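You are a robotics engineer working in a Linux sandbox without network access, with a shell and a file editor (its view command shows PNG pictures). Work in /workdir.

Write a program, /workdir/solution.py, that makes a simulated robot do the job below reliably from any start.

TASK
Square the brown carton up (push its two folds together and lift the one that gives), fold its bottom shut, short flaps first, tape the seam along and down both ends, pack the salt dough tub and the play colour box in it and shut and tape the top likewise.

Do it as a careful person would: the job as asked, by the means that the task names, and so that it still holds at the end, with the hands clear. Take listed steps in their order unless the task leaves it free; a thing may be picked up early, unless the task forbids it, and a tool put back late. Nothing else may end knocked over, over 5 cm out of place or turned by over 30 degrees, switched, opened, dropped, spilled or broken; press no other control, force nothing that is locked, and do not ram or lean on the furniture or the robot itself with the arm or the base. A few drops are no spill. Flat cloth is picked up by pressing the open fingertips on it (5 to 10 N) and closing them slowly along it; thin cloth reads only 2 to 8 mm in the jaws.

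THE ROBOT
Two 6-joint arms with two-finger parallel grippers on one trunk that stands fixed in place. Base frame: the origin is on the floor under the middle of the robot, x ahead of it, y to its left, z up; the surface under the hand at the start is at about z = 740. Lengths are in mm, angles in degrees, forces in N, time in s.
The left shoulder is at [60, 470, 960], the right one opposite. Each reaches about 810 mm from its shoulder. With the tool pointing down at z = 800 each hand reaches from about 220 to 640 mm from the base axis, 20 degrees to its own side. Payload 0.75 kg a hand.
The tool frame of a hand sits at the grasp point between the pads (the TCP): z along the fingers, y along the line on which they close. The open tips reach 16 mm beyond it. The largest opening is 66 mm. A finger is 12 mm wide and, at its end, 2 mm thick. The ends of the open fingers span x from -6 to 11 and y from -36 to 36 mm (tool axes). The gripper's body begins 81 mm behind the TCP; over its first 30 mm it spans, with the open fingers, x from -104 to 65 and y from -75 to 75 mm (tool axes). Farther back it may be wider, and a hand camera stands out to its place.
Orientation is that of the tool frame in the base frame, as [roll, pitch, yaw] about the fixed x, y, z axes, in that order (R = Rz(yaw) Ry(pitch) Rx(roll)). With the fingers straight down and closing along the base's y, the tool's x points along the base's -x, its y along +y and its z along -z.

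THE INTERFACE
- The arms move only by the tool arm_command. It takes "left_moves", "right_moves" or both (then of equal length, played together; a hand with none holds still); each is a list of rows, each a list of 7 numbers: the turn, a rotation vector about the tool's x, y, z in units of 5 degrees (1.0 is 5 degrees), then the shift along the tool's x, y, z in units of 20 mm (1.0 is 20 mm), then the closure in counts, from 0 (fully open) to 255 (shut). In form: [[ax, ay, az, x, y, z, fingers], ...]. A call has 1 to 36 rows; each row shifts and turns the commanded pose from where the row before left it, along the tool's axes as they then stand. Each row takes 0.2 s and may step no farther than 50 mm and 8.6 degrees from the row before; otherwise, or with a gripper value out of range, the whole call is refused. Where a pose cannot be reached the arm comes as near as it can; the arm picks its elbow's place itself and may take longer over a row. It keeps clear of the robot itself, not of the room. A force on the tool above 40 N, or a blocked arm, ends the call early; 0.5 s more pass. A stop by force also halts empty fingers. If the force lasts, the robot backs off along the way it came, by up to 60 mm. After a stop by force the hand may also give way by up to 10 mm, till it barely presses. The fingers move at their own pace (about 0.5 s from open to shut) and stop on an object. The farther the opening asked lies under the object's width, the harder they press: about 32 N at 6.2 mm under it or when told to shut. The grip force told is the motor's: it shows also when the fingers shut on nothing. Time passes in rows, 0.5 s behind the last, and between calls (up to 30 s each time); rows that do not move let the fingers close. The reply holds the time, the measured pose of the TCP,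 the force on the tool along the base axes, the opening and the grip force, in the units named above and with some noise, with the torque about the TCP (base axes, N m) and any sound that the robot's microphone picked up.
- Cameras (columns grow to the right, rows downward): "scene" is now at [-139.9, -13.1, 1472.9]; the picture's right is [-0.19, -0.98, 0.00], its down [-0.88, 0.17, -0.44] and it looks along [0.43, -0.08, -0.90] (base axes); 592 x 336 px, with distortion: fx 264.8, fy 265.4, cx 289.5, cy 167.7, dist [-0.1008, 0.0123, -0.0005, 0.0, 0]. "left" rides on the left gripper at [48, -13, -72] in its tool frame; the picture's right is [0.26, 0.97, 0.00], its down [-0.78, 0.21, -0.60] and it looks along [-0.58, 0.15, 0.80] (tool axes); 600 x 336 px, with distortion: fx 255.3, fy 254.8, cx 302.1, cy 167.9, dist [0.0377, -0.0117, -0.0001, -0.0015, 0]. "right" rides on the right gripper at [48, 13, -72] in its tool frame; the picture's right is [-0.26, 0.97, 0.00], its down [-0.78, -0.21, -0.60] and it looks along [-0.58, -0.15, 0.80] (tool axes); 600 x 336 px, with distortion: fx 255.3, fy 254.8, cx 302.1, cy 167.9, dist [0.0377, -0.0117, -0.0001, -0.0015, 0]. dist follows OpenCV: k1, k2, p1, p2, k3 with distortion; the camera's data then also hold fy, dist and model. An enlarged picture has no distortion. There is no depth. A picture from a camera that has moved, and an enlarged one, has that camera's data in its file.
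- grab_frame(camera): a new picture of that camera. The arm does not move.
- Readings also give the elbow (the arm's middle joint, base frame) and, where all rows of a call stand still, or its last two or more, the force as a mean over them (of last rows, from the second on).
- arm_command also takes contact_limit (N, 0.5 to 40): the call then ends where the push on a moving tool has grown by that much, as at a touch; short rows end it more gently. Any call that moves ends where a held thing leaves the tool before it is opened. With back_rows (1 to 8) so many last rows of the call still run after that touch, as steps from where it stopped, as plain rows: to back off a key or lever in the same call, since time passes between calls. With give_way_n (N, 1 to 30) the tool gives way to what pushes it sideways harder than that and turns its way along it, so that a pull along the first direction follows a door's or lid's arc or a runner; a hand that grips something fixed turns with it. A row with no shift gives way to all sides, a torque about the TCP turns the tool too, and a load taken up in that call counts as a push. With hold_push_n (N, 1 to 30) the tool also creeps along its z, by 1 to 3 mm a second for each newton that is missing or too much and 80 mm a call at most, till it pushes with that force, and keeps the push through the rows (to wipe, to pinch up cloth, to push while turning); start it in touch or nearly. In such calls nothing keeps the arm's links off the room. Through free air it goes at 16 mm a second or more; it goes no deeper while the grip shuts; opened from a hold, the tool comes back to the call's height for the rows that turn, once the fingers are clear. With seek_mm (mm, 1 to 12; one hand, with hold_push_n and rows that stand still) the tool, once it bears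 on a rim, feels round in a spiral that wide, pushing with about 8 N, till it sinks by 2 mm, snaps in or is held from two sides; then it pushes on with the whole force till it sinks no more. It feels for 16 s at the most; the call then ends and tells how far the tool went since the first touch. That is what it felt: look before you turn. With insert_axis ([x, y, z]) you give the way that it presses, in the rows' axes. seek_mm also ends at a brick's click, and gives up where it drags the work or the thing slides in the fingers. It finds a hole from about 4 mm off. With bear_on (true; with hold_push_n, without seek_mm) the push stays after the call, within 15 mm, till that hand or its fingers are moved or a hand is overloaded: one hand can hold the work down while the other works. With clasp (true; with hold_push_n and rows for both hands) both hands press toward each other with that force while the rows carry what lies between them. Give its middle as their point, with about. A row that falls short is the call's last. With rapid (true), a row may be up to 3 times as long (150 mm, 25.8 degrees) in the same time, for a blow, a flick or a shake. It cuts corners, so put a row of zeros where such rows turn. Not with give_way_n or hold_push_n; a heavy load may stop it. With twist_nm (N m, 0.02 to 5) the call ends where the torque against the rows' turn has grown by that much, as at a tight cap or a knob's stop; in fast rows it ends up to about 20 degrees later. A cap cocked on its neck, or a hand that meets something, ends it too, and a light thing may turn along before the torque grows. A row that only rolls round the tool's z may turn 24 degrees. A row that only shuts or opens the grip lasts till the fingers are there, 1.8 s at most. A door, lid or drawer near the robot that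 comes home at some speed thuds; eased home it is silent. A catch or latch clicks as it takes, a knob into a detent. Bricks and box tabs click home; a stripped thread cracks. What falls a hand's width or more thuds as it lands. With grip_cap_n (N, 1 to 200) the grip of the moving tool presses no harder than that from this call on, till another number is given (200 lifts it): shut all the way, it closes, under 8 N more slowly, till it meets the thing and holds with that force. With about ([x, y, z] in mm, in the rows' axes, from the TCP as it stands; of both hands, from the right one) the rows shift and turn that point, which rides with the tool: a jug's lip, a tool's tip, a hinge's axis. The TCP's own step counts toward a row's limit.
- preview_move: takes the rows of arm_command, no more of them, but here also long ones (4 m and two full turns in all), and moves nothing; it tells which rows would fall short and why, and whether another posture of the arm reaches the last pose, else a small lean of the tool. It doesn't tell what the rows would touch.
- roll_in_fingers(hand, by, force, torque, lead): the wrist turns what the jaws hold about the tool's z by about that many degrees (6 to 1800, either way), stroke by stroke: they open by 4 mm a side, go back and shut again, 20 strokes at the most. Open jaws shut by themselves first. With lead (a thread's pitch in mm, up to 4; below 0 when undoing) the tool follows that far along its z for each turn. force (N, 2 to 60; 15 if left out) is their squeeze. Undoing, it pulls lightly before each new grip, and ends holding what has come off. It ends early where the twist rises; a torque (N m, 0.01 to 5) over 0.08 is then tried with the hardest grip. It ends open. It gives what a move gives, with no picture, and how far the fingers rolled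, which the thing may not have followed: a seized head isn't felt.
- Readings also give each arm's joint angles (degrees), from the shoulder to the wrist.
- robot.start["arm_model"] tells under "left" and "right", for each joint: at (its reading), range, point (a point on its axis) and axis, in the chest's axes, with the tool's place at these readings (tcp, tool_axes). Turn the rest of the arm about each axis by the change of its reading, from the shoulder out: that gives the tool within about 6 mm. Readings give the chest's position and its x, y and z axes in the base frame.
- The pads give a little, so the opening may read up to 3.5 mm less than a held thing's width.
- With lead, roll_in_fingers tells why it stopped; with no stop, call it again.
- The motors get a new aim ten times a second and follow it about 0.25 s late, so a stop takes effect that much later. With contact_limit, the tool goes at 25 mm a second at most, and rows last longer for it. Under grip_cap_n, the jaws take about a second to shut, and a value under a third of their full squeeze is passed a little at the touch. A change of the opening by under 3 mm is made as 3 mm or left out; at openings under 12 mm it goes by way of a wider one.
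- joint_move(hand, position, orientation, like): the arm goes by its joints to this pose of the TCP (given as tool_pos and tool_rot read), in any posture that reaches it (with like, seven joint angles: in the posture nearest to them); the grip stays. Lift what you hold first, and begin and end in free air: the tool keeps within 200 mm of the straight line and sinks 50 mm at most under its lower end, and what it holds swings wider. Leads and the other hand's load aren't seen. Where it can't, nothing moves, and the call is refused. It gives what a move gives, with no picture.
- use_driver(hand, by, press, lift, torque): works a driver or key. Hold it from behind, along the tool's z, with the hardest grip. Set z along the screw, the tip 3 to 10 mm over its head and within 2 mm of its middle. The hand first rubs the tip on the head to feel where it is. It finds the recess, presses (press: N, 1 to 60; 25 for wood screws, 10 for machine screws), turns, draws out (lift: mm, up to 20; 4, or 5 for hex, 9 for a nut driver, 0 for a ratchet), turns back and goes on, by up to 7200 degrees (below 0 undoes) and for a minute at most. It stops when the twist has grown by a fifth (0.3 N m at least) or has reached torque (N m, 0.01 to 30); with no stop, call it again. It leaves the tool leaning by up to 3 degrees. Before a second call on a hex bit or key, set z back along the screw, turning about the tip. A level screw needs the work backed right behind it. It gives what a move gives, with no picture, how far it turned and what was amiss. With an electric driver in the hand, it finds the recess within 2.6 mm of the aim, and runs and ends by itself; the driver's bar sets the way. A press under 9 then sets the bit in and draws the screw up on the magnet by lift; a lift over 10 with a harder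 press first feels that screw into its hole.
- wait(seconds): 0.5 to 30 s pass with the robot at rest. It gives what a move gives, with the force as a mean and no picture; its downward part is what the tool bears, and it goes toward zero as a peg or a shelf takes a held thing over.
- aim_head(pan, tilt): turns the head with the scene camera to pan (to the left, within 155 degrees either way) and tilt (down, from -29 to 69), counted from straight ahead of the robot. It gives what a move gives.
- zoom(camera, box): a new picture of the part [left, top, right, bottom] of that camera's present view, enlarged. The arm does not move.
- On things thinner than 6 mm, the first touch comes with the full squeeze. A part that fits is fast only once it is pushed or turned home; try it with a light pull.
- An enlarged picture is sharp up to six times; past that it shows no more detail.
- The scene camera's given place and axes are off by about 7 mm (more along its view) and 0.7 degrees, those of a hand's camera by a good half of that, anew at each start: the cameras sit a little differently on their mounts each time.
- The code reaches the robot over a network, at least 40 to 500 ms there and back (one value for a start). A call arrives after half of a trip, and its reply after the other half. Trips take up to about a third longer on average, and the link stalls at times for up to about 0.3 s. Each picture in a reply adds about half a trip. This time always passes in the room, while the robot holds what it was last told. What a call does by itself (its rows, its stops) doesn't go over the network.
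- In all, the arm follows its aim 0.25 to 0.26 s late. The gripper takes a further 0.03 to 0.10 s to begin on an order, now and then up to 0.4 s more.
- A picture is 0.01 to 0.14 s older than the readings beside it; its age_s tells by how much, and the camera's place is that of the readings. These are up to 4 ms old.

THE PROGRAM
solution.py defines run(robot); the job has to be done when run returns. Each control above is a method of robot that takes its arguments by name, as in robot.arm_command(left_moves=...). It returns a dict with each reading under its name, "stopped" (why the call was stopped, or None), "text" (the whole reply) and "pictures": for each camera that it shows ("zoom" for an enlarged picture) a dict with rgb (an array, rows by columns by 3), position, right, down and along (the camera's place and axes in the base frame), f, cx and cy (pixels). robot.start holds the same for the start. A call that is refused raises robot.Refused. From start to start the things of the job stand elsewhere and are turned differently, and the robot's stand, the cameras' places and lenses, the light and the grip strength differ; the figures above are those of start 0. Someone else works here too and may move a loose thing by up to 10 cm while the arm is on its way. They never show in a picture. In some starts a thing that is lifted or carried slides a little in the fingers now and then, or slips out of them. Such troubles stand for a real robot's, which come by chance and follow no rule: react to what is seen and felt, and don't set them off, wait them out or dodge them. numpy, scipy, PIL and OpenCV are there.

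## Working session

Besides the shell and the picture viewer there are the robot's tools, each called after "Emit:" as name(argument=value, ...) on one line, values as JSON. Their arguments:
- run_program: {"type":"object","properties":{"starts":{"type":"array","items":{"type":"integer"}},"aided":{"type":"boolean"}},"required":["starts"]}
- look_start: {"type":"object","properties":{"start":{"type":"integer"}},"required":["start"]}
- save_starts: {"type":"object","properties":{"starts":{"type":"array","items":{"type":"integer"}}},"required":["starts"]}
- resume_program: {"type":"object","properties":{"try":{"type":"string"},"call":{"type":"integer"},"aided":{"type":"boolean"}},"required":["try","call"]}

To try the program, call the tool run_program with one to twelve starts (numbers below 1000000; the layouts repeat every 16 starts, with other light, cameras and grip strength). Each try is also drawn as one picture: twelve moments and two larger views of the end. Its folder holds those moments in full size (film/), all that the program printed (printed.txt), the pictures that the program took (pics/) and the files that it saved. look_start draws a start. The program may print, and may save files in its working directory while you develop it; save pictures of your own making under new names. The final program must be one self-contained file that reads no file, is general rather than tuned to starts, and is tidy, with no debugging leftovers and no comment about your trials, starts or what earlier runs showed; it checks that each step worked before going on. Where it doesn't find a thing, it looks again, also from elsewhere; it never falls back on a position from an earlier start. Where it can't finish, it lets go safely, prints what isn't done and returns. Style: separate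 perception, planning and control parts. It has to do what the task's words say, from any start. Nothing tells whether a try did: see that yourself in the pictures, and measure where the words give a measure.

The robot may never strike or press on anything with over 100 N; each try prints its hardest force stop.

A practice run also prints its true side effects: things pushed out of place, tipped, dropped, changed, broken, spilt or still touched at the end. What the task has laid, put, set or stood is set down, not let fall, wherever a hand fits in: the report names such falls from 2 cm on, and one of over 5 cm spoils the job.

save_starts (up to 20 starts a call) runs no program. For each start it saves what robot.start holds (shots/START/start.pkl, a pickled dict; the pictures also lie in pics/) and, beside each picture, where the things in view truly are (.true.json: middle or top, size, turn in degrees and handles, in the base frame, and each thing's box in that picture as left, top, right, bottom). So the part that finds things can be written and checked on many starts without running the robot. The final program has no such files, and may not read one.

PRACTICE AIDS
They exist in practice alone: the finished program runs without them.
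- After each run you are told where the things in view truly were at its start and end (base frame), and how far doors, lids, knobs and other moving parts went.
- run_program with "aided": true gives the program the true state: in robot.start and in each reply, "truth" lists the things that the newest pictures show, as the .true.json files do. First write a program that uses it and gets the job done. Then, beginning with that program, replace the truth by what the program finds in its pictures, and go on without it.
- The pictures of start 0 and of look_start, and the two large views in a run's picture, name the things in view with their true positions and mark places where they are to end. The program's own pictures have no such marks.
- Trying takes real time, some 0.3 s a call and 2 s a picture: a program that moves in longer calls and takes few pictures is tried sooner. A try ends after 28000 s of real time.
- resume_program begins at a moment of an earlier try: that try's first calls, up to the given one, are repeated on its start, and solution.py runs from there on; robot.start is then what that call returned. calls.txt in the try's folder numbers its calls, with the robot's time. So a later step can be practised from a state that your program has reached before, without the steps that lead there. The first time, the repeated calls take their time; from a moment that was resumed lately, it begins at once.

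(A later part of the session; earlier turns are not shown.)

```bash
cd /workdir && sed -n 1,620p solution.py
```

```text
"""Square up a flat carton, shut and tape its bottom, pack it, shut and tape its top.

The parts, in order: geometry and the models of the arms and the things; perception (cameras, outlines, Eyes);
planning (free space, stations, grips and routes); control (Arm, Rig); and the job's steps with their checks (Job).
Lengths are in mm, angles in degrees, forces in N.
"""
from copy import copy
from itertools import combinations, product

import cv2
import numpy as np
from scipy.optimize import least_squares, minimize
from scipy.sparse import coo_matrix
from scipy.sparse.csgraph import connected_components
from scipy.spatial.transform import Rotation

# ======================================================================== geometry

X, Y, Z = np.eye(3)
HANDS = ('left', 'right')
SIDE = {'left': 1, 'right': -1}


class Failed(Exception):
    """A step did not work and cannot be made good."""


class Stopped(Failed):
    """A move ended early: the hand met something, or lost what it held."""


def vec(*values):
    return np.array(values, float)


def unit(v):
    v = np.asarray(v, float)
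    return v / np.linalg.norm(v)


def sind(a):
    return np.sin(np.radians(a))


def cosd(a):
    return np.cos(np.radians(a))


def wrap(angle, period=360.0):
    return (angle + period / 2) % period - period / 2


def turn(rotvec):
    """Rotation matrix of a rotation vector given in degrees."""
    return Rotation.from_rotvec(np.radians(np.asarray(rotvec, float))).as_matrix()


def rotvec(R):
    return np.degrees(Rotation.from_matrix(R).as_rotvec())


def frame(z, y):
    """Orientation whose z axis is z and whose y axis is as near to y as can be."""
    z = unit(z)
    y = unit(np.asarray(y, float) - z * np.dot(y, z))
    return np.column_stack([np.cross(y, z), y, z])


class Pose:
    """A rigid placement: position p in mm and orientation R."""

    def __init__(self, p=(0, 0, 0), R=np.eye(3)):
        self.p, self.R = np.array(p, float), np.array(R, float)

    def __call__(self, *local):
        return self.p + self.R @ np.ravel(local)

    def __mul__(self, other):
        return Pose(self(other.p), self.R @ other.R)

    def __add__(self, shift):
        return Pose(self.p + np.asarray(shift, float), self.R)

    def __sub__(self, shift):
        return self + -np.asarray(shift, float)

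    def inverse(self):
        return Pose(-self.R.T @ self.p, self.R.T)

    def turned(self, rotation, centre):
        R = turn(rotation)
        return Pose(centre + R @ (self.p - centre), R @ self.R)

    def toward(self, other, share):
        return Pose(self.p + (other.p - self.p) * share,
                    self.R @ turn(rotvec(self.R.T @ other.R) * share))


DOWN = frame(-Z, Y)
# Points of the tool: midway between the fingertips, and the open hand's outer and inner fingertip.
TIP, OUTER, INNER = vec(0, 0, 16), vec(0, -33, 16), vec(8, 33, 16)


def at(point, R, local=TIP):
    """The tool pose that puts a point of the tool at a point of the room."""
    return Pose(np.asarray(point, float) - R @ np.asarray(local, float), R)


# ======================================================================== arm model

SHOULDER = {'left': vec(60, 470, 960), 'right': vec(60, -470, 960)}
UPPER_ARM, FOREARM, HAND, ELBOW_BEND = 305.9, 300.0, 199.7, 11.23
MIRROR = {'left': vec(-1, 1, 1, -1, 1, -1), 'right': np.ones(6)}
JOINT_LOW = vec(-175, -104, 2, -175, -105, -175)
JOINT_HIGH = vec(175, 70, 178, 175, 126, 175)
# How the soft joints give: their stiffness in N m a degree, their play by friction, and their sag by weight.
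STIFFNESS = vec(85, 300, 250, 200, 200, 15) * np.pi / 180
PLAY_FIXED, PLAY_PER_LEVER = vec(0.32, 0.19, 0.55, 0.2, 0.15, 0.36), vec(0, 1.55, 0, 0, 0, 0)
SAG_PER_LEVER = vec(0, 3.05, 2.0, 4.8, 2.0, 0)
MASS_SHARES = np.array([[0, 0.35, 0, 0, 0, 0], [0, 0.25, 0.5, 0, 0, 0], [0, 0.4, 0.5, 1, 1, 0]])


def about_z(a):
    c, s = cosd(a), sind(a)
    return np.array([[c, -s, 0], [s, c, 0], [0, 0, 1]])


def about_y(a):
    c, s = cosd(a), sind(a)
    return np.array([[c, 0, s], [0, 1, 0], [-s, 0, c]])


def forward(hand, q):
    """Tool pose, joint axes and a point on each axis at the joint angles q."""
    waist = about_z(q[0])
    upper = waist @ about_y(q[1])
    fore = upper @ about_y(q[2])
    rolled = fore @ about_z(q[3])
    pitched = rolled @ about_y(q[4])
    tool = pitched @ about_z(q[5])
    base = SHOULDER[hand]
    elbow = base + upper @ vec(sind(ELBOW_BEND), 0, cosd(ELBOW_BEND)) * UPPER_ARM
    wrist = elbow + fore[:, 2] * FOREARM
    axes = np.array([Z, waist[:, 1], waist[:, 1], fore[:, 2], rolled[:, 1], tool[:, 2]])
    return Pose(wrist + tool[:, 2] * HAND, tool), axes, np.array([base, base, elbow, wrist, wrist, wrist])


def inverse(hand, pose, near=None):
    """Joint angles for a tool pose, in the wrist posture nearest to near; None if out of reach."""
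    w = pose.p - pose.R[:, 2] * HAND - SHOULDER[hand]
    cos_elbow = (w @ w - UPPER_ARM ** 2 - FOREARM ** 2) / (2 * UPPER_ARM * FOREARM)
    if abs(cos_elbow) > 1:
        return None
    elbow = np.degrees(np.arccos(cos_elbow))
    waist = np.degrees(np.arctan2(w[1], w[0]))
    shoulder = np.degrees(np.arctan2(np.hypot(w[0], w[1]), w[2])
                          - np.arctan2(FOREARM * sind(elbow), UPPER_ARM + FOREARM * cosd(elbow))) - ELBOW_BEND
    M = (about_z(waist) @ about_y(shoulder + elbow + ELBOW_BEND)).T @ pose.R
    roll, pitch, spin = np.degrees([np.arctan2(M[1, 2], M[0, 2]), np.arccos(np.clip(M[2, 2], -1, 1)),
                                    np.arctan2(M[2, 1], -M[2, 0])])
    q = vec(waist, shoulder, elbow + ELBOW_BEND, roll, pitch, spin)
    if near is None:
        return q
    flipped = vec(*q[:3], wrap(roll + 180), -pitch, wrap(spin + 180))
    return min((q, flipped), key=lambda c: np.abs(wrap(c - near)).sum())


def within_reach(hand, pose):
    """The pose itself or, if the arm is too short for it, the nearest one that it reaches."""
    wrist = pose.p - pose.R[:, 2] * HAND - SHOULDER[hand]
    return pose - unit(wrist) * max(0, np.linalg.norm(wrist) - UPPER_ARM - FOREARM + 2.5)


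def joint_margin(hand, pose, near=None):
    """Degrees left to the nearest joint limit or to the stretched elbow; below zero if out of reach."""
    q = inverse(hand, pose, near)
    if q is None:
        return -99.0
    return min((q - JOINT_LOW).min(), (JOINT_HIGH - q).min(), q[2] - ELBOW_BEND - 8)


def yielding(hand, q, push, twist=np.zeros(3)):
    """How far each joint trails its command: by load, when the tool exerts push and twist (N m), and by friction."""
    pose, axes, points = forward(hand, q)
    moment = lambda place, force: np.einsum('ij,ij->i', axes, np.cross((place - points) / 1000, force))
    masses = points[2], points[3], points[3] + pose.R[:, 2] * 100
    lever = sum(share * moment(place, -Z) for share, place in zip(MASS_SHARES, masses))
    by_load = (moment(pose.p, push) + axes @ twist) / STIFFNESS - SAG_PER_LEVER * lever
    return by_load, PLAY_FIXED + PLAY_PER_LEVER * np.abs(lever)


# ======================================================================== the things' shapes

TABLE = 740.0
LENGTH, WIDTH, HEIGHT, FLAP, BOARD = 200.0, 140.0, 96.0, 70.0, 3.5
FLAT = 2.0  # the angle of the side walls when the carton lies flat
LONG_CREASE, SHORT_CREASE = 380.0, 260.0  # the moments that fold the flaps, in N mm
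TUB_RADIUS, TUB_HEIGHT, BOX_SIZE = 28.0, 63.0, vec(95, 45, 50)


def block(low, high):
    return np.array([[x, y, z] for x in (low[0], high[0]) for y in (low[1], high[1]) for z in (low[2], high[2])], float)


def cylinder(x, y, radius, low, high):
    return np.array([[x + radius * cosd(a), y + radius * sind(a), z] for a in range(0, 360, 15) for z in (low, high)])


def placed(pose, solids):
    return [solid @ pose.R.T + pose.p for solid in solids]


def upright(x, y, yaw=0.0, z=TABLE):
    return Pose((x, y, z), about_z(yaw))


def heading(pose):
    return np.degrees(np.arctan2(pose.R[1, 0], pose.R[0, 0]))


def close_to(one, other, distance, angle):
    return np.linalg.norm((one.p - other.p)[:2]) < distance and abs(wrap(heading(one) - heading(other))) < angle


class Thing:
    """A thing that lies on the table: its body, and the coloured parts that it is known by."""

    def __init__(self, name, body, colours, marks, anchor, symmetry, zone, printed=False):
        self.name, self.body, self.colours, self.marks = name, body, colours, marks or body
        self.anchor, self.symmetry, self.zone, self.printed = vec(*anchor), symmetry, zone, printed


TUB = Thing('salt dough tub', [cylinder(0, 0, TUB_RADIUS, 0, TUB_HEIGHT)], ['purple'],
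            [cylinder(0, 0, TUB_RADIUS, TUB_HEIGHT - 9, TUB_HEIGHT)], (0, 0, 60), None, 'left')
TUB_WALL = [cylinder(0, 0, TUB_RADIUS - 2, 0, TUB_HEIGHT - 9)]
TUB_RESTS = [Pose(), Pose((TUB_RADIUS - 1) * Z, turn(90 * X))]
BOX = Thing('play colour box', [block(BOX_SIZE * (-0.5, -0.5, 0), BOX_SIZE * (0.5, 0.5, 1))], ['yellow'],
            None, (0, 0, 28), 180, 'left', printed=True)
FLAT_CARTON = Thing('brown carton', [block((-118, -240, 3), (118, 100, 9))], ['card'], None, (0, -70, 6), 180, 'middle')

# The tape gun, about its middle: x from the handle to the roller, z away from the side plate that it lies on.
GUN_MIDDLE, GUN_WEIGHT, RED = 29.0, 4.5, ['red', 'glossy red']
ROLLER, ROLLER_RADIUS = vec(141.5, -50.5, 0), 12.0
GUN_HANDLE, GUN_TOE, GUN_CENTRE = vec(-50, -18, -5), vec(150, -18, -29), vec(15, -5, -3)
GUN_RED = [block((-154, -28, -16), (-31, -8, 16)), cylinder(35, 10, 35.5, 25, 28)]
GUN_ROLL = [cylinder(35, 10, 52, -24, 26)]
GUN_TAPE = [np.vstack([cylinder(*ROLLER[:2], ROLLER_RADIUS, -24, 24), [(80, 35, -24), (80, 35, 24)]])]
GUN_NOSE = [block((80, -63, -29), (154, -26, 25))]
GUN = Thing('tape gun', placed(Pose(GUN_MIDDLE * Z), GUN_RED + GUN_ROLL + GUN_NOSE), RED,
            placed(Pose(GUN_MIDDLE * Z), GUN_RED), (-93, -18, 33), 360, 'right')
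FALLEN_GUN, GUN_TAIL = copy(GUN), vec(-115, -18, -5)
GUN_PLATE = [np.column_stack([[(-45, -35), (-45, 22), (60, 30), (154, -45), (141, -63)], np.full(5, -GUN_MIDDLE)])]
GUN_RESTS = [Pose(height * Z, about_y(-pitch) @ turn(roll * X)) for height, pitch, roll in (
    (GUN_MIDDLE, 0, 0), (GUN_MIDDLE, 0, 180), (46, 7, 90), (51, 18, -90), (62, 0, -90), (76, -25, -90), (86, -48, -90))]


def lying_tube(angle):
    """The carton on its front wall, its side walls raised by angle, in the flat carton's frame."""
    up, out = vec(0, -cosd(angle), sind(angle)), vec(0, sind(angle), cosd(angle)) * BOARD
    left, right = vec(0, LENGTH / 2, BOARD), vec(0, -LENGTH / 2, BOARD)
    section = [left - BOARD * Z, left + out, right - BOARD * Z, right - out]
    section += [point + WIDTH * up for point in (left + BOARD * Z, left + out, right + BOARD * Z, right - out)]
    return [np.array([point + x * X for point in section for x in (-HEIGHT / 2 - FLAP, HEIGHT / 2 + FLAP)])]


# An end of the carton is told by the angles of its short and its long flaps.
OPEN_END, CREASED_END, SHUT_END = (0, 0), (25, 0), (90, 90)


def carton_parts(upper, lower, skew=0.0):
    """The standing carton's walls and flaps about its middle, x along its length; upper and lower are its ends."""
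    parts = []
    for yaw in (0, 90, 180, 270):
        long = yaw % 180 > 0
        out, half, crease = (WIDTH / 2, LENGTH / 2, HEIGHT / 2 + 1) if long else (LENGTH / 2, WIDTH / 2, HEIGHT / 2 - 3)
        side = [block((out, -half - 1, -crease), (out + BOARD, half + 1, crease))]
        for end, angles in ((1, upper), (-1, lower)):
            flap = block((0, 3 - half, 0), (BOARD, half - 3, FLAP)) @ about_y(-angles[long]).T
            side.append((flap + (out, 0, crease)) * (1, 1, end))
        parts += [part @ about_z(yaw).T for part in side]
    return [part + np.outer(part[:, 1], X) * sind(skew) for part in parts]


# Heights over the carton's middle: of a shut end, and of the edges of open flaps.
LID, RIM = HEIGHT / 2 + 3, HEIGHT / 2 + 1 + FLAP
HALF_SIZE = vec(LENGTH / 2 + BOARD, WIDTH / 2 + BOARD, LID)


# ======================================================================== perception: cameras

class View:
    """A picture and the camera that took it."""

    def __init__(self, picture):
        self.rgb = np.ascontiguousarray(picture['rgb'])
        self.pose = Pose(picture['position'], np.column_stack([picture[k] for k in ('right', 'down', 'along')]))
        self.focal = vec(picture['f'], picture.get('fy', picture['f']))
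        self.centre = vec(picture['cx'], picture['cy'])
        self.distortion = np.array(picture.get('dist', np.zeros(5)), float)
        self.size = vec(*self.rgb.shape[1::-1])

    def matrix(self):
        return np.array([[self.focal[0], 0, self.centre[0]], [0, self.focal[1], self.centre[1]], [0, 0, 1]])

    def rays(self, pixels):
        """Unit rays through pixels, in the camera's axes."""
        flat = cv2.undistortPointsIter(np.reshape(pixels, (-1, 1, 2)).astype(float), self.matrix(), self.distortion,
                                       None, None, (cv2.TERM_CRITERIA_COUNT, 20, 0)).reshape(-1, 2)
        rays = np.column_stack([flat, np.ones(len(flat))])
        return rays / np.linalg.norm(rays, axis=1, keepdims=True)

    def project(self, points):
        local = (np.asarray(points, float) - self.pose.p) @ self.pose.R
        flat = local[..., :2] / np.maximum(local[..., 2:], 1e-6)
        r2 = np.minimum((flat ** 2).sum(-1, keepdims=True), 3.0)
        k1, k2, p1, p2 = self.distortion[:4]
        bent = flat * (1 + k1 * r2 + k2 * r2 ** 2 + 2 * (flat @ vec(p2, p1))[..., None]) + r2 * vec(p2, p1)
        return bent * self.focal + self.centre

    def at_height(self, pixels, z):
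        """The points at height z that show at these pixels."""
        rays = self.rays(pixels) @ self.pose.R.T
        return self.pose.p + rays * ((z - self.pose.p[2]) / rays[:, 2:])


class Calibration:
    """Zero errors of the arms' joints and of the cameras' mounts, from pictures of the same things."""

    # Likely sizes of the errors: for each arm six joints, its camera's shift and turn; then the head camera's.
    SPREAD = np.r_[np.tile([1.5, 0.5, 0.5, 3, 2, 3, 2.5, 2.5, 2.5, 0.3, 0.3, 0.3], 2), 4, 4, 7, 0.5, 0.5, 0.5]

    def __init__(self):
        self.values = np.zeros(len(self.SPREAD))

    def joints(self, hand, values=None):
        start = 12 * HANDS.index(hand)
        return (self.values if values is None else values)[start:start + 6]

    def camera(self, name, told, q, values=None):
        """The true pose of a camera from its told pose and the told joint angles of its arm."""
        values = self.values if values is None else values
        if name == 'scene':
            return told * Pose(values[24:27], turn(values[27:30]))
        mount = values[12 * HANDS.index(name) + 6:][:6]
        return (forward(name, q + self.joints(name, values))[0] * forward(name, q)[0].inverse()
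                * told * Pose(mount[:3], turn(mount[3:])))

    def fit(self, shots):
        """Fit to shots of (camera, view, joint angles). Gives how many good sightings each shot has."""
< truncated lines 350-354 >
...r p in poses]), np.array([p.R for p in poses])
            return origins[owner[chosen]], np.einsum('nij,nj->ni', turns[owner[chosen]], rays[chosen])

        def misses(values, chosen, track):
            return triangulate(*lines(values, chosen), track, pixel[chosen])

        def adjust(chosen, track, scale):
            for _ in range(4):
                miss = misses(self.values, chosen, track)[1]
                size = np.sqrt(np.bincount(track, (miss ** 2).sum(1)) / np.bincount(track))[track]
                weight = np.repeat(1 / (scale * (1 + (size / scale) ** 2)), 3)
                steps = np.eye(len(self.values)) * self.SPREAD * 1e-3
                slope = np.column_stack([(misses(self.values + step, chosen, track)[1] - miss).ravel() * 1e3
                                         for step in steps])
                A, b = slope * weight[:, None], miss.ravel() * weight
                self.values = self.values - self.SPREAD * np.linalg.solve(
                    A.T @ A + np.eye(len(self.values)), A.T @ b + self.values / self.SPREAD)

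        for scale in (16, 8, 4, 2, 1, 0.6):
            points, miss = misses(self.values, pairs.ravel(), np.repeat(np.arange(len(pairs)), 2))
            good = ((np.linalg.norm(miss, axis=1).reshape(-1, 2).max(1) < 2.5 * scale)
                    & (points > (150, -900, 650)).all(1) & (points < (1100, 900, 1150)).all(1))
            if good.sum() < 20:
                return np.zeros(len(shots), int)
            adjust(pairs[good].ravel(), np.repeat(np.arange(good.sum()), 2), scale)
        links = coo_matrix((np.ones(good.sum()), pairs[good].T), shape=(len(owner),) * 2)
        chosen = np.unique(pairs[good])
        group = connected_components(links, directed=False)[1]
        for limit in (6, 3, 1.5):
            track = np.unique(group[chosen], return_inverse=True)[1]
            chosen = chosen[np.linalg.norm(misses(self.values, chosen, track)[1], axis=1) < limit]
            chosen = chosen[np.bincount(group[chosen])[group[chosen]] > 1]
            adjust(chosen, np.unique(group[chosen], return_inverse=True)[1], limit / 2.5)
        return np.bincount(owner[chosen], minlength=len(shots))

    @staticmethod
    def matches(shots):
        """Features of all shots: whose they are, their rays, a pixel's angle, and the pairs that look alike."""
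        sift = cv2.SIFT_create(900, contrastThreshold=0.02)
        greys = [cv2.cvtColor(view.rgb, cv2.COLOR_RGB2GRAY) for _, view, _ in shots]
        owner, rays, pixel, marks = [], [], [], []
        for i, (name, view, _) in enumerate(shots):
            mask = None
            if name != 'scene':
                lightest = np.max([g for g, shot in zip(greys, shots) if shot[0] == name], axis=0)
                fingers = lightest < 0.55 * np.percentile(lightest, 80)
                mask = 1 - cv2.dilate(fingers.astype(np.uint8), np.ones((13, 13), np.uint8))
            keys, looks = sift.detectAndCompute(greys[i], mask)
            if len(keys) > 1:
                marks.append((len(owner), name, np.sqrt(looks / looks.sum(1, keepdims=True))))
                owner += [i] * len(keys)
                rays += list(view.rays([key.pt for key in keys]))
                pixel += [max(1, key.size / 6) / view.focal[0] for key in keys]
        pairs = [np.zeros((0, 2), int)]
        for (first, one, a), (second, other, b) in combinations(marks, 2):
            if not one == other == 'scene':
                distance = np.sqrt(np.maximum(2 - 2 * a @ b.T, 0))
                rows, best, nearest = np.arange(len(a)), distance.argmin(1), np.partition(distance, 1, axis=1)
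                sure = (nearest[:, 0] < 0.8 * nearest[:, 1]) & (distance.argmin(0)[best] == rows)
                pairs.append(np.column_stack([first + rows[sure], second + best[sure]]))
        return np.array(owner), np.array(rays), np.array(pixel), np.vstack(pairs)


def triangulate(origins, directions, track, pixel):
    """The point nearest to the lines of each track, and by how many pixels each line misses it."""
    across = np.eye(3) - directions[:, :, None] * directions[:, None, :]
    distance = np.full(len(track), 500.0)
    for _ in range(2):
        weighted = across / ((distance * pixel) ** 2)[:, None, None]
        A, b = np.zeros((track.max() + 1, 3, 3)), np.zeros((track.max() + 1, 3))
        np.add.at(A, track, weighted)
        np.add.at(b, track, np.einsum('nij,nj->ni', weighted, origins))
        points = np.linalg.solve(A + 1e-9 * np.eye(3), b[..., None])[..., 0]
        distance = np.maximum(np.einsum('ni,ni->n', points[track] - origins, directions), 100)
    return points, np.einsum('nij,nj->ni', across, points[track] - origins) / (distance * pixel)[:, None]


# ======================================================================== perception: colours and outlines

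# Colours as tints against the table's.
PALETTE = {'table': (0, 0), 'grey': (0.13, -0.08), 'card': (0.36, -0.47), 'roll': (0.56, -0.92),
           'yellow': (0.22, -0.98), 'red': (1.2, -0.25), 'glossy red': (0.75, -0.1), 'purple': (0.52, 0.57),
           'blue': (-0.63, 0.55)}
# Parts of the table that fill one enlarged picture each.
ZONES = {'left': block((220, -100, TABLE), (700, 480, TABLE)), 'middle': block((180, -440, TABLE), (740, 220, TABLE)),
         'right': block((220, -760, TABLE), (720, -180, TABLE))}
BEHIND = block((480, -340, TABLE), (800, 120, TABLE + 60))
UNDER_GUN = block((180, -700, TABLE), (850, 200, TABLE + 100))


def tint(rgb):
    """Red and blue against green, and brightness, all as logarithms."""
    light = np.log(np.asarray(rgb, np.float32) + 4)
    return np.stack([light[..., 0] - light[..., 1], light[..., 2] - light[..., 1], light.max(-1)], -1)


def tints(view, table):
    """The tint of each pixel against that of the table."""
    return tint(cv2.GaussianBlur(view.rgb.astype(np.float32), (0, 0), 0.9)) - table


def table_tint(views):
    """The tint of the table top, which is the bluest of what fills much of it."""
    grid = np.stack(np.meshgrid(np.arange(290, 500, 6), np.arange(-450, 450, 6), TABLE), -1).reshape(-1, 3)
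    samples = []
    for view in views:
        pixels = view.project(grid).round().astype(int)
        pixels = pixels[(pixels >= 0).all(1) & (pixels < view.size).all(1)]
        samples.append(tint(cv2.blur(view.rgb, (3, 3))[pixels[:, 1], pixels[:, 0]]))
    samples = np.vstack(samples)
    samples = samples[samples[:, 2] > np.percentile(samples[:, 2], 90) - 0.45]
    blueness = samples[:, 1] - samples[:, 0]
    return np.median(samples[blueness > np.percentile(blueness, 85) - 0.1], axis=0)


class Evidence:
    """For each pixel of a view, how far it speaks for (1) or against (-1) a thing of some colours being there."""

    def __init__(self, view, table, colours, neutral=()):
        seen = tints(view, table)
        distance = {name: np.hypot(seen[..., 0] - u, seen[..., 1] - v) for name, (u, v) in PALETTE.items()}
        nearest = lambda names: np.min([distance[name] for name in names], axis=0)
        own, other = nearest(colours), nearest([name for name in PALETTE if name not in colours])
        self.view, self.weights = view, np.clip(2 * (other - own) / (other + own), -1, 1)
        self.weights[(seen[..., 2] < -0.55) & (nearest(('grey', 'table')) < np.minimum(own, 0.25))] = 0
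        if neutral:
            self.weights[nearest(neutral) <= np.minimum(own, other)] = 0

    def outline(self, solids, cover=()):
        """The weights round the solids' outline, and a mask of the outline, less what other solids cover."""
        corners = [self.view.project(solid) for solid in (*solids, *cover)]
        low = np.clip(np.floor(np.vstack(corners).min(0)), 0, self.view.size - 1).astype(int)
        high = np.clip(np.ceil(np.vstack(corners).max(0)), 0, self.view.size - 1).astype(int) + 1
        window = self.weights[low[1]:high[1], low[0]:high[0]]
        mask = np.zeros(window.shape, np.uint8)
        for i, points in enumerate(corners):
            hull = cv2.convexHull(np.clip((points - low) * 16, -1e5, 1e5).round().astype(np.int32))
            cv2.fillConvexPoly(mask, hull, int(i < len(solids)), cv2.LINE_8, 4)
        return window, mask.view(bool)

    def score(self, solids, cover=()):
        window, mask = self.outline(solids, cover)
        return float(window[mask].sum())

    def share(self, solids, cover=()):
        """The shares of the solids' outline that speak for and against them."""
        window, mask = self.outline(solids, cover)
        inside = window[mask] if mask.any() else np.zeros(1)
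        return float((inside > 0.2).mean()), float((inside < -0.2).mean())

    def fill_print(self, size, near=None):
        """Take no notice of specks of other colours, up to this size in mm."""
        point = self.view.at_height(self.view.size / 2, TABLE)[0] if near is None else near
        distance = (point - self.view.pose.p) @ self.view.pose.R[:, 2]
        width = 2 * int(size * self.view.focal[0] / np.clip(distance, 90, 1000) / 2) + 3
        self.weights = cv2.morphologyEx(self.weights, cv2.MORPH_CLOSE,
                                        cv2.getStructuringElement(cv2.MORPH_ELLIPSE, (width, width)))

    def overrule(self, solids, weight):
        window, mask = self.outline(solids)
        window[mask] = weight

    def discount(self, backdrop):
        """Take no notice of the colour where an earlier view from the same place showed it already."""
        mapping = backdrop.view.matrix() @ backdrop.view.pose.R.T @ self.view.pose.R @ np.linalg.inv(self.view.matrix())
        before = cv2.warpPerspective(cv2.dilate(backdrop.weights, np.ones((3, 3))), mapping, self.weights.shape[::-1],
                                     flags=cv2.WARP_INVERSE_MAP | cv2.INTER_LINEAR, borderValue=-1)
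        self.weights[(before > -0.2) & (self.weights > 0)] = 0

    def blobs(self, z, least_area):
        """Where the patches of the colour lie, if they are at height z and as large as that (in mm2)."""
        count, _, stats, centres = cv2.connectedComponentsWithStats((self.weights > 0.3).astype(np.uint8))
        places = self.view.at_height(centres[1:], z) if count > 1 else np.zeros((0, 3))
        pixel = np.linalg.norm(places - self.view.pose.p, axis=1) / self.view.focal[0]
        return places[stats[1:, cv2.CC_STAT_AREA] * pixel ** 2 > least_area]


def best_fit(score, starts, steps, rounds=2):
    """The values near the best of the starts that score the highest."""
    values, steps = np.array(max(starts, key=score), float), np.asarray(steps, float)
    for size in 0.4 ** np.arange(rounds):
        simplex = np.vstack([np.zeros(len(steps)), np.eye(len(steps))]) * size
        values = values + steps * minimize(
            lambda change: -score(values + steps * change), simplex[0], method='Nelder-Mead',
            options=dict(initial_simplex=simplex - size / 3, xatol=0.02, fatol=1e9, adaptive=len(steps) > 3)).x
    return values


def locate(thing, view, table, near=None):
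    """The likeliest place of a thing on the table in one view, and whether it truly shows there."""
    evidence = Evidence(view, table, thing.colours)
    if thing.printed:
        evidence.fill_print(22, near and near(0, 0, BOX_SIZE[2]))
    count = 3 if thing.symmetry else 2
    marks = lambda values: placed(upright(*values), thing.marks)
    if near is None:
        starts = [(*(place - about_z(yaw) @ thing.anchor)[:2], yaw)[:count]
                  for place in evidence.blobs(TABLE + thing.anchor[2], 800) if 150 < place[0] < 750
                  for yaw in (np.arange(-0.5, 0.5, 1 / 24) * thing.symmetry if thing.symmetry else [0])]
    else:
        starts = [(*near.p[:2], heading(near))[:count]]
    if not starts:
        return None, False
    values = best_fit(lambda values: evidence.score(marks(values)), starts, [12, 12, 8][:count], rounds=3)
    shown, against = evidence.share(marks(values))
    return upright(*values), shown > 0.45 and against < 0.22


def held_gun(view, table, tool, hold):
    """The tool's pose in the frame of the gun that it holds, starting from a guess; None if no gun shows there."""
    red, whole = Evidence(view, table, RED), Evidence(view, table, [*RED, 'roll', 'card'])
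    changed = lambda values: hold.turned(values[0] * Y, GUN_HANDLE) + values[1] * X
    parts = lambda values, solids: placed(tool * changed(values).inverse(), solids)
    score = lambda values: red.score(parts(values, GUN_RED)) + whole.score(parts(values, GUN_RED + GUN_ROLL + GUN_TAPE))
    values = best_fit(score, list(product(range(-20, 21, 5), range(-45, 16, 10))), (6, 10), 3)
    shown, against = whole.share(parts(values, GUN_ROLL + GUN_TAPE))
    return changed(values) if shown > 0.6 and against < 0.15 else None


def best_rest(score, rests, mark, patches):
    """The best pose of a thing on the table in any of its rests; patches(z) tells where its point mark may lie."""
    fits = []
    for rest in rests:
        anchor = rest(mark)
        starts = [(*(place - about_z(yaw) @ anchor)[:2], yaw)
                  for place in patches(TABLE + anchor[2]) if 100 < place[0] < 850 for yaw in range(0, 360, 15)]
        if starts:
            best = best_fit(lambda values: score(upright(*values) * rest), starts, (15, 15, 8), 3)
            fits.append(upright(*best) * rest)
    return max(fits, key=score, default=None)


def fallen_gun(view, table):
    """The gun's likeliest pose in one view, whichever way up it rests, and whether it truly shows there."""
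    red, whole = Evidence(view, table, RED), Evidence(view, table, [*RED, 'roll'], ['card'])

    def parts(gun):
        side = gun.inverse()(view.pose.p)[2]
        return (placed(gun, GUN_RED if side > GUN_MIDDLE else GUN_RED[:1]), placed(gun, GUN_RED + GUN_ROLL + GUN_TAPE),
                placed(gun, GUN_PLATE if side < -GUN_MIDDLE else []))

    def score(gun):
        handle, body, plate = parts(gun)
        return red.score(handle, plate) + whole.score(body, plate)

    gun = best_rest(score, GUN_RESTS, GUN_RED[0].mean(0), lambda z: [p for p in red.blobs(z, 500) if p[1] < 200])
    if gun is None:
        return None, False
    handle, body, plate = parts(gun)
    return gun, red.share(handle, plate)[0] > 0.3 and whole.share(body, plate)[1] < 0.25


def fallen_tub(view, table, table_map):
    """The tub's likeliest pose in one view, standing or on its side, and whether it truly shows there."""
    purple, white = Evidence(view, table, TUB.colours), Evidence(view, table, ['grey'], ['card'])
    white.weights[table_map.clutter(view) & (white.weights > 0)] = 0

    def parts(tub):
        lid, wall = placed(tub, TUB.marks), placed(tub, TUB_WALL)
        lid_ahead = tub.inverse()(view.pose.p)[2] > TUB_HEIGHT - 9
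        return (lid, [] if lid_ahead else wall), (wall, lid if lid_ahead else [])

    def score(tub):
        lid, wall = parts(tub)
        return 2 * purple.score(*lid) + white.score(*wall)

    tub = best_rest(score, TUB_RESTS, TUB.anchor, lambda z: purple.blobs(z, 100))
```

Emit:
run_program(starts=[1012,1013,1014,1015,1016,1017,1018,1019,1020,1021,1022,1023])

```text
start 1012: the program ran to its end; ended at 1078 s after 577 calls; force stops 0; side effects: none; picture: runs/169_start1012/film.png
truly, at the start (base frame, mm): brown carton middle [405.0, 51.0, 742.0], turned -97.0 degrees; salt dough tub middle [414.0, 316.0, 771.0], turned 116.0 degrees; brown carton inside top [363.0, 56.0, 813.0], turned -97.0 degrees; play colour box middle [372.0, 217.0, 765.0], turned -7.0 degrees; brown carton back bottom flap middle [304.0, -77.0, 751.0], turned to 0.0 degrees (shut 90.0, open 0.0); brown carton front bottom flap middle [322.0, 62.0, 742.0], turned to 0.0 degrees (shut 90.0, open 0.0); brown carton back wall middle [387.0, -88.0, 751.0], turned to 178.0 degrees (shut 90.0, open 0.0); brown carton left bottom flap middle [330.0, 91.0, 748.0], turned to 0.0 degrees (shut 90.0, open 0.0); brown carton left wall middle [409.0, 81.0, 748.0], turned to 2.0 degrees (shut 90.0, open 0.0); brown carton back top flap middle [471.0, -99.0, 751.0], turned to 0.0 degrees (shut 90.0, open 0.0); brown carton front top flap middle [488.0, 40.0, 742.0], turned to 0.0 degrees (shut 90.0, open 0.0); brown carton left top flap middle [488.0, 71.0, 748.0], turned to 0.0 degrees (shut 90.0, open 0.0); pin cap middle [373.0, 450.0, 749.0], turned 90.0 degrees; noodle die middle [278.0, 450.0, 747.0], turned 90.0 degrees; press piston middle [478.0, 445.0, 777.0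], turned 90.0 degrees; carton leaflet middle [625.0, -40.0, 873.0], turned -101.0 degrees
truly, at the end (base frame, mm): brown carton middle [400.0, -71.0, 790.0], turned -49.0 degrees; pin cap middle [373.0, 450.0, 749.0], turned 90.0 degrees; noodle die middle [278.0, 450.0, 747.0], turned 90.0 degrees; press piston middle [478.0, 445.0, 777.0], turned 90.0 degrees; red tape gun middle [466.0, -373.0, 769.0], turned -2.0 degrees; brown carton right top flap middle [390.0, -171.0, 834.0], turned to 90.1 degrees (shut 90.0, open 0.0); brown carton back top flap middle [322.0, -146.0, 838.0], turned to 90.1 degrees (shut 90.0, open 0.0); brown carton right wall middle [414.0, -197.0, 790.0], turned to 87.7 degrees (shut 90.0, open 0.0); lever knob middle [383.0, 540.0, 757.0], turned 90.0 degrees; brown carton back wall middle [295.0, -169.0, 790.0], turned to 92.3 degrees (shut 90.0, open 0.0); star die middle [288.0, 540.0, 747.0], turned 90.0 degrees; press barrel middle [488.0, 535.0, 775.0], turned 90.0 degrees; brown carton front top flap middle [373.0, -94.0, 838.0], turned to 90.3 degrees (shut 90.0, open 0.0); brown carton left top flap middle [305.0, -69.0, 834.0], turned to 90.0 degrees (shut 90.0, open 0.0); press stand middle [435.0, 665.0, 837.0], turned -90.0 degrees; dough press leaflet middle [697.0, 475.0, 873.0], turned -90.0 degrees
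truly, parts that move: brown carton back bottom flap turns from 90 (shut) to 0 (open) degrees: 0 at the start, -10.5 to 90.4 on the way, 90 at the end; brown carton front bottom flap turns from 90 (shut) to 0 (open) degrees: 0 at the start, -1.5 to 90.4 on the way, 90 at the end; brown carton back wall turns from 90 (shut) to 0 (open) degrees: 178 at the start, 45 to 178 on the way, 92.3 at the end; brown carton left bottom flap turns from 90 (shut) to 0 (open) degrees: 0 at the start, -0.5 to 99.1 on the way, 89.7 at the end; brown carton left wall turns from 90 (shut) to 0 (open) degrees: 2 at the start, 2 to 135 on the way, 87.7 at the end; brown carton back top flap turns from 90 (shut) to 0 (open) degrees: 0 at the start, -3 to 90.4 on the way, 90.1 at the end; brown carton front top flap turns from 90 (shut) to 0 (open) degrees: 0 at the start, -1.8 to 90.4 on the way, 90.3 at the end; brown carton left top flap turns from 90 (shut) to 0 (open) degrees: 0 at the start, -1.4 to 91.9 on the way, 90 at the end
The carton is packed, and taped at the bottom and the top.

start 1013: the program ran to its end; ended at 1161 s after 610 calls; force stops 0; side effects: none; picture: runs/169_start1013/film.png
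truly, at the start (base frame, mm): salt dough tub middle [336.0, -3.0, 771.0], turned 124.0 degrees; brown carton inside top [464.0, -178.0, 813.0], turned -85.0 degrees; play colour box middle [523.0, 153.0, 765.0], turned -84.0 degrees; pivot pin middle [443.0, 645.0, 780.0], turned 90.0 degrees; pin block middle [443.0, 645.0, 762.0], turned -90.0 degrees; catch dish middle [328.0, 640.0, 751.0], turned 90.0 degrees; press lever middle [456.0, 725.0, 756.0], turned -86.0 degrees; press stand middle [486.0, 515.0, 837.0], turned -90.0 degrees; brown carton left bottom flap middle [423.0, -152.0, 748.0], turned to 0.0 degrees (shut 90.0, open 0.0); brown carton front bottom flap middle [422.0, -182.0, 742.0], turned to 0.0 degrees (shut 90.0, open 0.0); brown carton back bottom flap middle [435.0, -322.0, 751.0], turned to 0.0 degrees (shut 90.0, open 0.0); brown carton left wall middle [503.0, -144.0, 748.0], turned to 2.0 degrees (shut 90.0, open 0.0); lever knob middle [433.0, 390.0, 757.0], turned 90.0 degrees; star die middle [338.0, 390.0, 747.0], turned 90.0 degrees; brown carton back wall middle [519.0, -314.0, 751.0], turned to 178.0 degrees (shut 90.0, open 0.0); press barrel middle [538.0, 385.0, 775.0], turned 90.0 degrees
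truly, at the end (base frame, mm): brown carton middle [396.0, -69.0, 790.0], turned -48.0 degrees; noodle die middle [328.0, 300.0, 747.0], turned 90.0 degrees; star die middle [338.0, 390.0, 747.0], turned 90.0 degrees; lever knob middle [433.0, 390.0, 757.0], turned 90.0 degrees; pin cap middle [423.0, 300.0, 749.0], turned 90.0 degrees; brown carton right top flap middle [388.0, -170.0, 834.0], turned to 90.1 degrees (shut 90.0, open 0.0); press piston middle [528.0, 295.0, 777.0], turned 90.0 degrees; brown carton back top flap middle [320.0, -146.0, 838.0], turned to 90.2 degrees (shut 90.0, open 0.0); press barrel middle [538.0, 385.0, 775.0], turned 90.0 degrees; brown carton right wall middle [413.0, -195.0, 790.0], turned to 87.6 degrees (shut 90.0, open 0.0); red tape gun middle [489.0, -511.0, 769.0], turned 3.0 degrees; brown carton back wall middle [294.0, -170.0, 790.0], turned to 92.4 degrees (shut 90.0, open 0.0); press stand middle [486.0, 515.0, 837.0], turned -90.0 degrees; brown carton front top flap middle [370.0, -93.0, 838.0], turned to 90.3 degrees (shut 90.0, open 0.0); brown carton left top flap middle [301.0, -70.0, 834.0], turned to 90.0 degrees (shut 90.0, open 0.0); pivot pin middle [443.0, 645.0, 780.0], turned 90.0 degrees
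truly, parts that move: brown carton left bottom flap turns from 90 (shut) to 0 (open) degrees: 0 at the start, -0.7 to 98.9 on the way, 89.7 at the end; brown carton front bottom flap turns from 90 (shut) to 0 (open) degrees: 0 at the start, -1.5 to 90.4 on the way, 90 at the end; brown carton back bottom flap turns from 90 (shut) to 0 (open) degrees: 0 at the start, -10.9 to 90.4 on the way, 90 at the end; brown carton left wall turns from 90 (shut) to 0 (open) degrees: 2 at the start, 2 to 135 on the way, 87.6 at the end; brown carton back wall turns from 90 (shut) to 0 (open) degrees: 178 at the start, 45 to 178 on the way, 92.4 at the end; brown carton left top flap turns from 90 (shut) to 0 (open) degrees: 0 at the start, -1 to 95.8 on the way, 90 at the end; brown carton right bottom flap turns from 90 (shut) to 0 (open) degrees: -0 at the start, -0.5 to 151.9 on the way, 89.7 at the end; brown carton front top flap turns from 90 (shut) to 0 (open) degrees: 0 at the start, -2.4 to 90.3 on the way, 90.3 at the end
The carton is packed, and taped at the bottom and the top.

start 1014: the program ran to its end; ended at 969 s after 564 calls; force stops 0; side effects: none; picture: runs/169_start1014/film.png
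truly, at the start (base frame, mm): salt dough tub middle [613.0, 196.0, 771.0], turned 31.0 degrees; brown carton inside top [323.0, 9.0, 813.0], turned -81.0 degrees; play colour box middle [430.0, 217.0, 765.0], turned 10.0 degrees; pin cap middle [473.0, 350.0, 749.0], turned 90.0 degrees; noodle die middle [378.0, 350.0, 747.0], turned 90.0 degrees; press piston middle [578.0, 345.0, 777.0], turned 90.0 degrees; lever knob middle [483.0, 440.0, 757.0], turned 90.0 degrees; star die middle [388.0, 440.0, 747.0], turned 90.0 degrees; press barrel middle [588.0, 435.0, 775.0], turned 90.0 degrees; brown carton back wall middle [385.0, -122.0, 751.0], turned to 178.0 degrees (shut 90.0, open 0.0); brown carton back bottom flap middle [303.0, -135.0, 751.0], turned to 0.0 degrees (shut 90.0, open 0.0); brown carton front bottom flap middle [281.0, 3.0, 742.0], turned to 0.0 degrees (shut 90.0, open 0.0); brown carton back top flap middle [468.0, -110.0, 751.0], turned to 0.0 degrees (shut 90.0, open 0.0); brown carton left wall middle [360.0, 46.0, 748.0], turned to 2.0 degrees (shut 90.0, open 0.0); brown carton left bottom flap middle [281.0, 33.0, 748.0], turned to 0.0 degrees (shut 90.0, open 0.0); brown carton front top flap middle [447.0, 29.0, 742.0], turned to 0.0 degrees (shut 90.0, open 0.0)
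truly, at the end (base frame, mm): brown carton middle [414.0, -66.0, 790.0], turned -48.0 degrees; noodle die middle [378.0, 350.0, 747.0], turned 90.0 degrees; star die middle [388.0, 440.0, 747.0], turned 90.0 degrees; pin cap middle [473.0, 350.0, 749.0], turned 90.0 degrees; brown carton right top flap middle [406.0, -166.0, 834.0], turned to 90.1 degrees (shut 90.0, open 0.0); lever knob middle [483.0, 440.0, 757.0], turned 90.0 degrees; brown carton back top flap middle [337.0, -142.0, 838.0], turned to 90.2 degrees (shut 90.0, open 0.0); brown carton right wall middle [430.0, -192.0, 790.0], turned to 87.6 degrees (shut 90.0, open 0.0); brown carton back wall middle [311.0, -166.0, 790.0], turned to 92.4 degrees (shut 90.0, open 0.0); press piston middle [578.0, 345.0, 777.0], turned 90.0 degrees; red tape gun middle [537.0, -455.0, 769.0], turned -6.0 degrees; press barrel middle [588.0, 435.0, 775.0], turned 90.0 degrees; brown carton front top flap middle [387.0, -90.0, 838.0], turned to 90.3 degrees (shut 90.0, open 0.0); brown carton left top flap middle [319.0, -65.0, 834.0], turned to 90.0 degrees (shut 90.0, open 0.0); press stand middle [536.0, 565.0, 837.0], turned -90.0 degrees; brown carton left wall middle [294.0, -40.0, 790.0], turned to 87.6 degrees (shut 90.0, open 0.0)
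truly, parts that move: brown carton back wall turns from 90 (shut) to 0 (open) degrees: 178 at the start, 45 to 178 on the way, 92.4 at the end; brown carton back bottom flap turns from 90 (shut) to 0 (open) degrees: 0 at the start, -10.9 to 90.4 on the way, 90 at the end; brown carton front bottom flap turns from 90 (shut) to 0 (open) degrees: 0 at the start, -1.6 to 90.4 on the way, 90 at the end; brown carton back top flap turns from 90 (shut) to 0 (open) degrees: 0 at the start, -1.6 to 90.3 on the way, 90.2 at the end; brown carton left wall turns from 90 (shut) to 0 (open) degrees: 2 at the start, 2 to 135 on the way, 87.6 at the end; brown carton left bottom flap turns from 90 (shut) to 0 (open) degrees: 0 at the start, -1 to 102.4 on the way, 89.7 at the end; brown carton front top flap turns from 90 (shut) to 0 (open) degrees: 0 at the start, -0.7 to 90.4 on the way, 90.3 at the end; brown carton left top flap turns from 90 (shut) to 0 (open) degrees: 0 at the start, -0.9 to 95.4 on the way, 90 at the end
The carton is packed, and taped at the bottom and the top.

start 1015: the program ran to its end; ended at 1080 s after 640 calls; force stops 0; side effects: none; picture: runs/169_start1015/film.png
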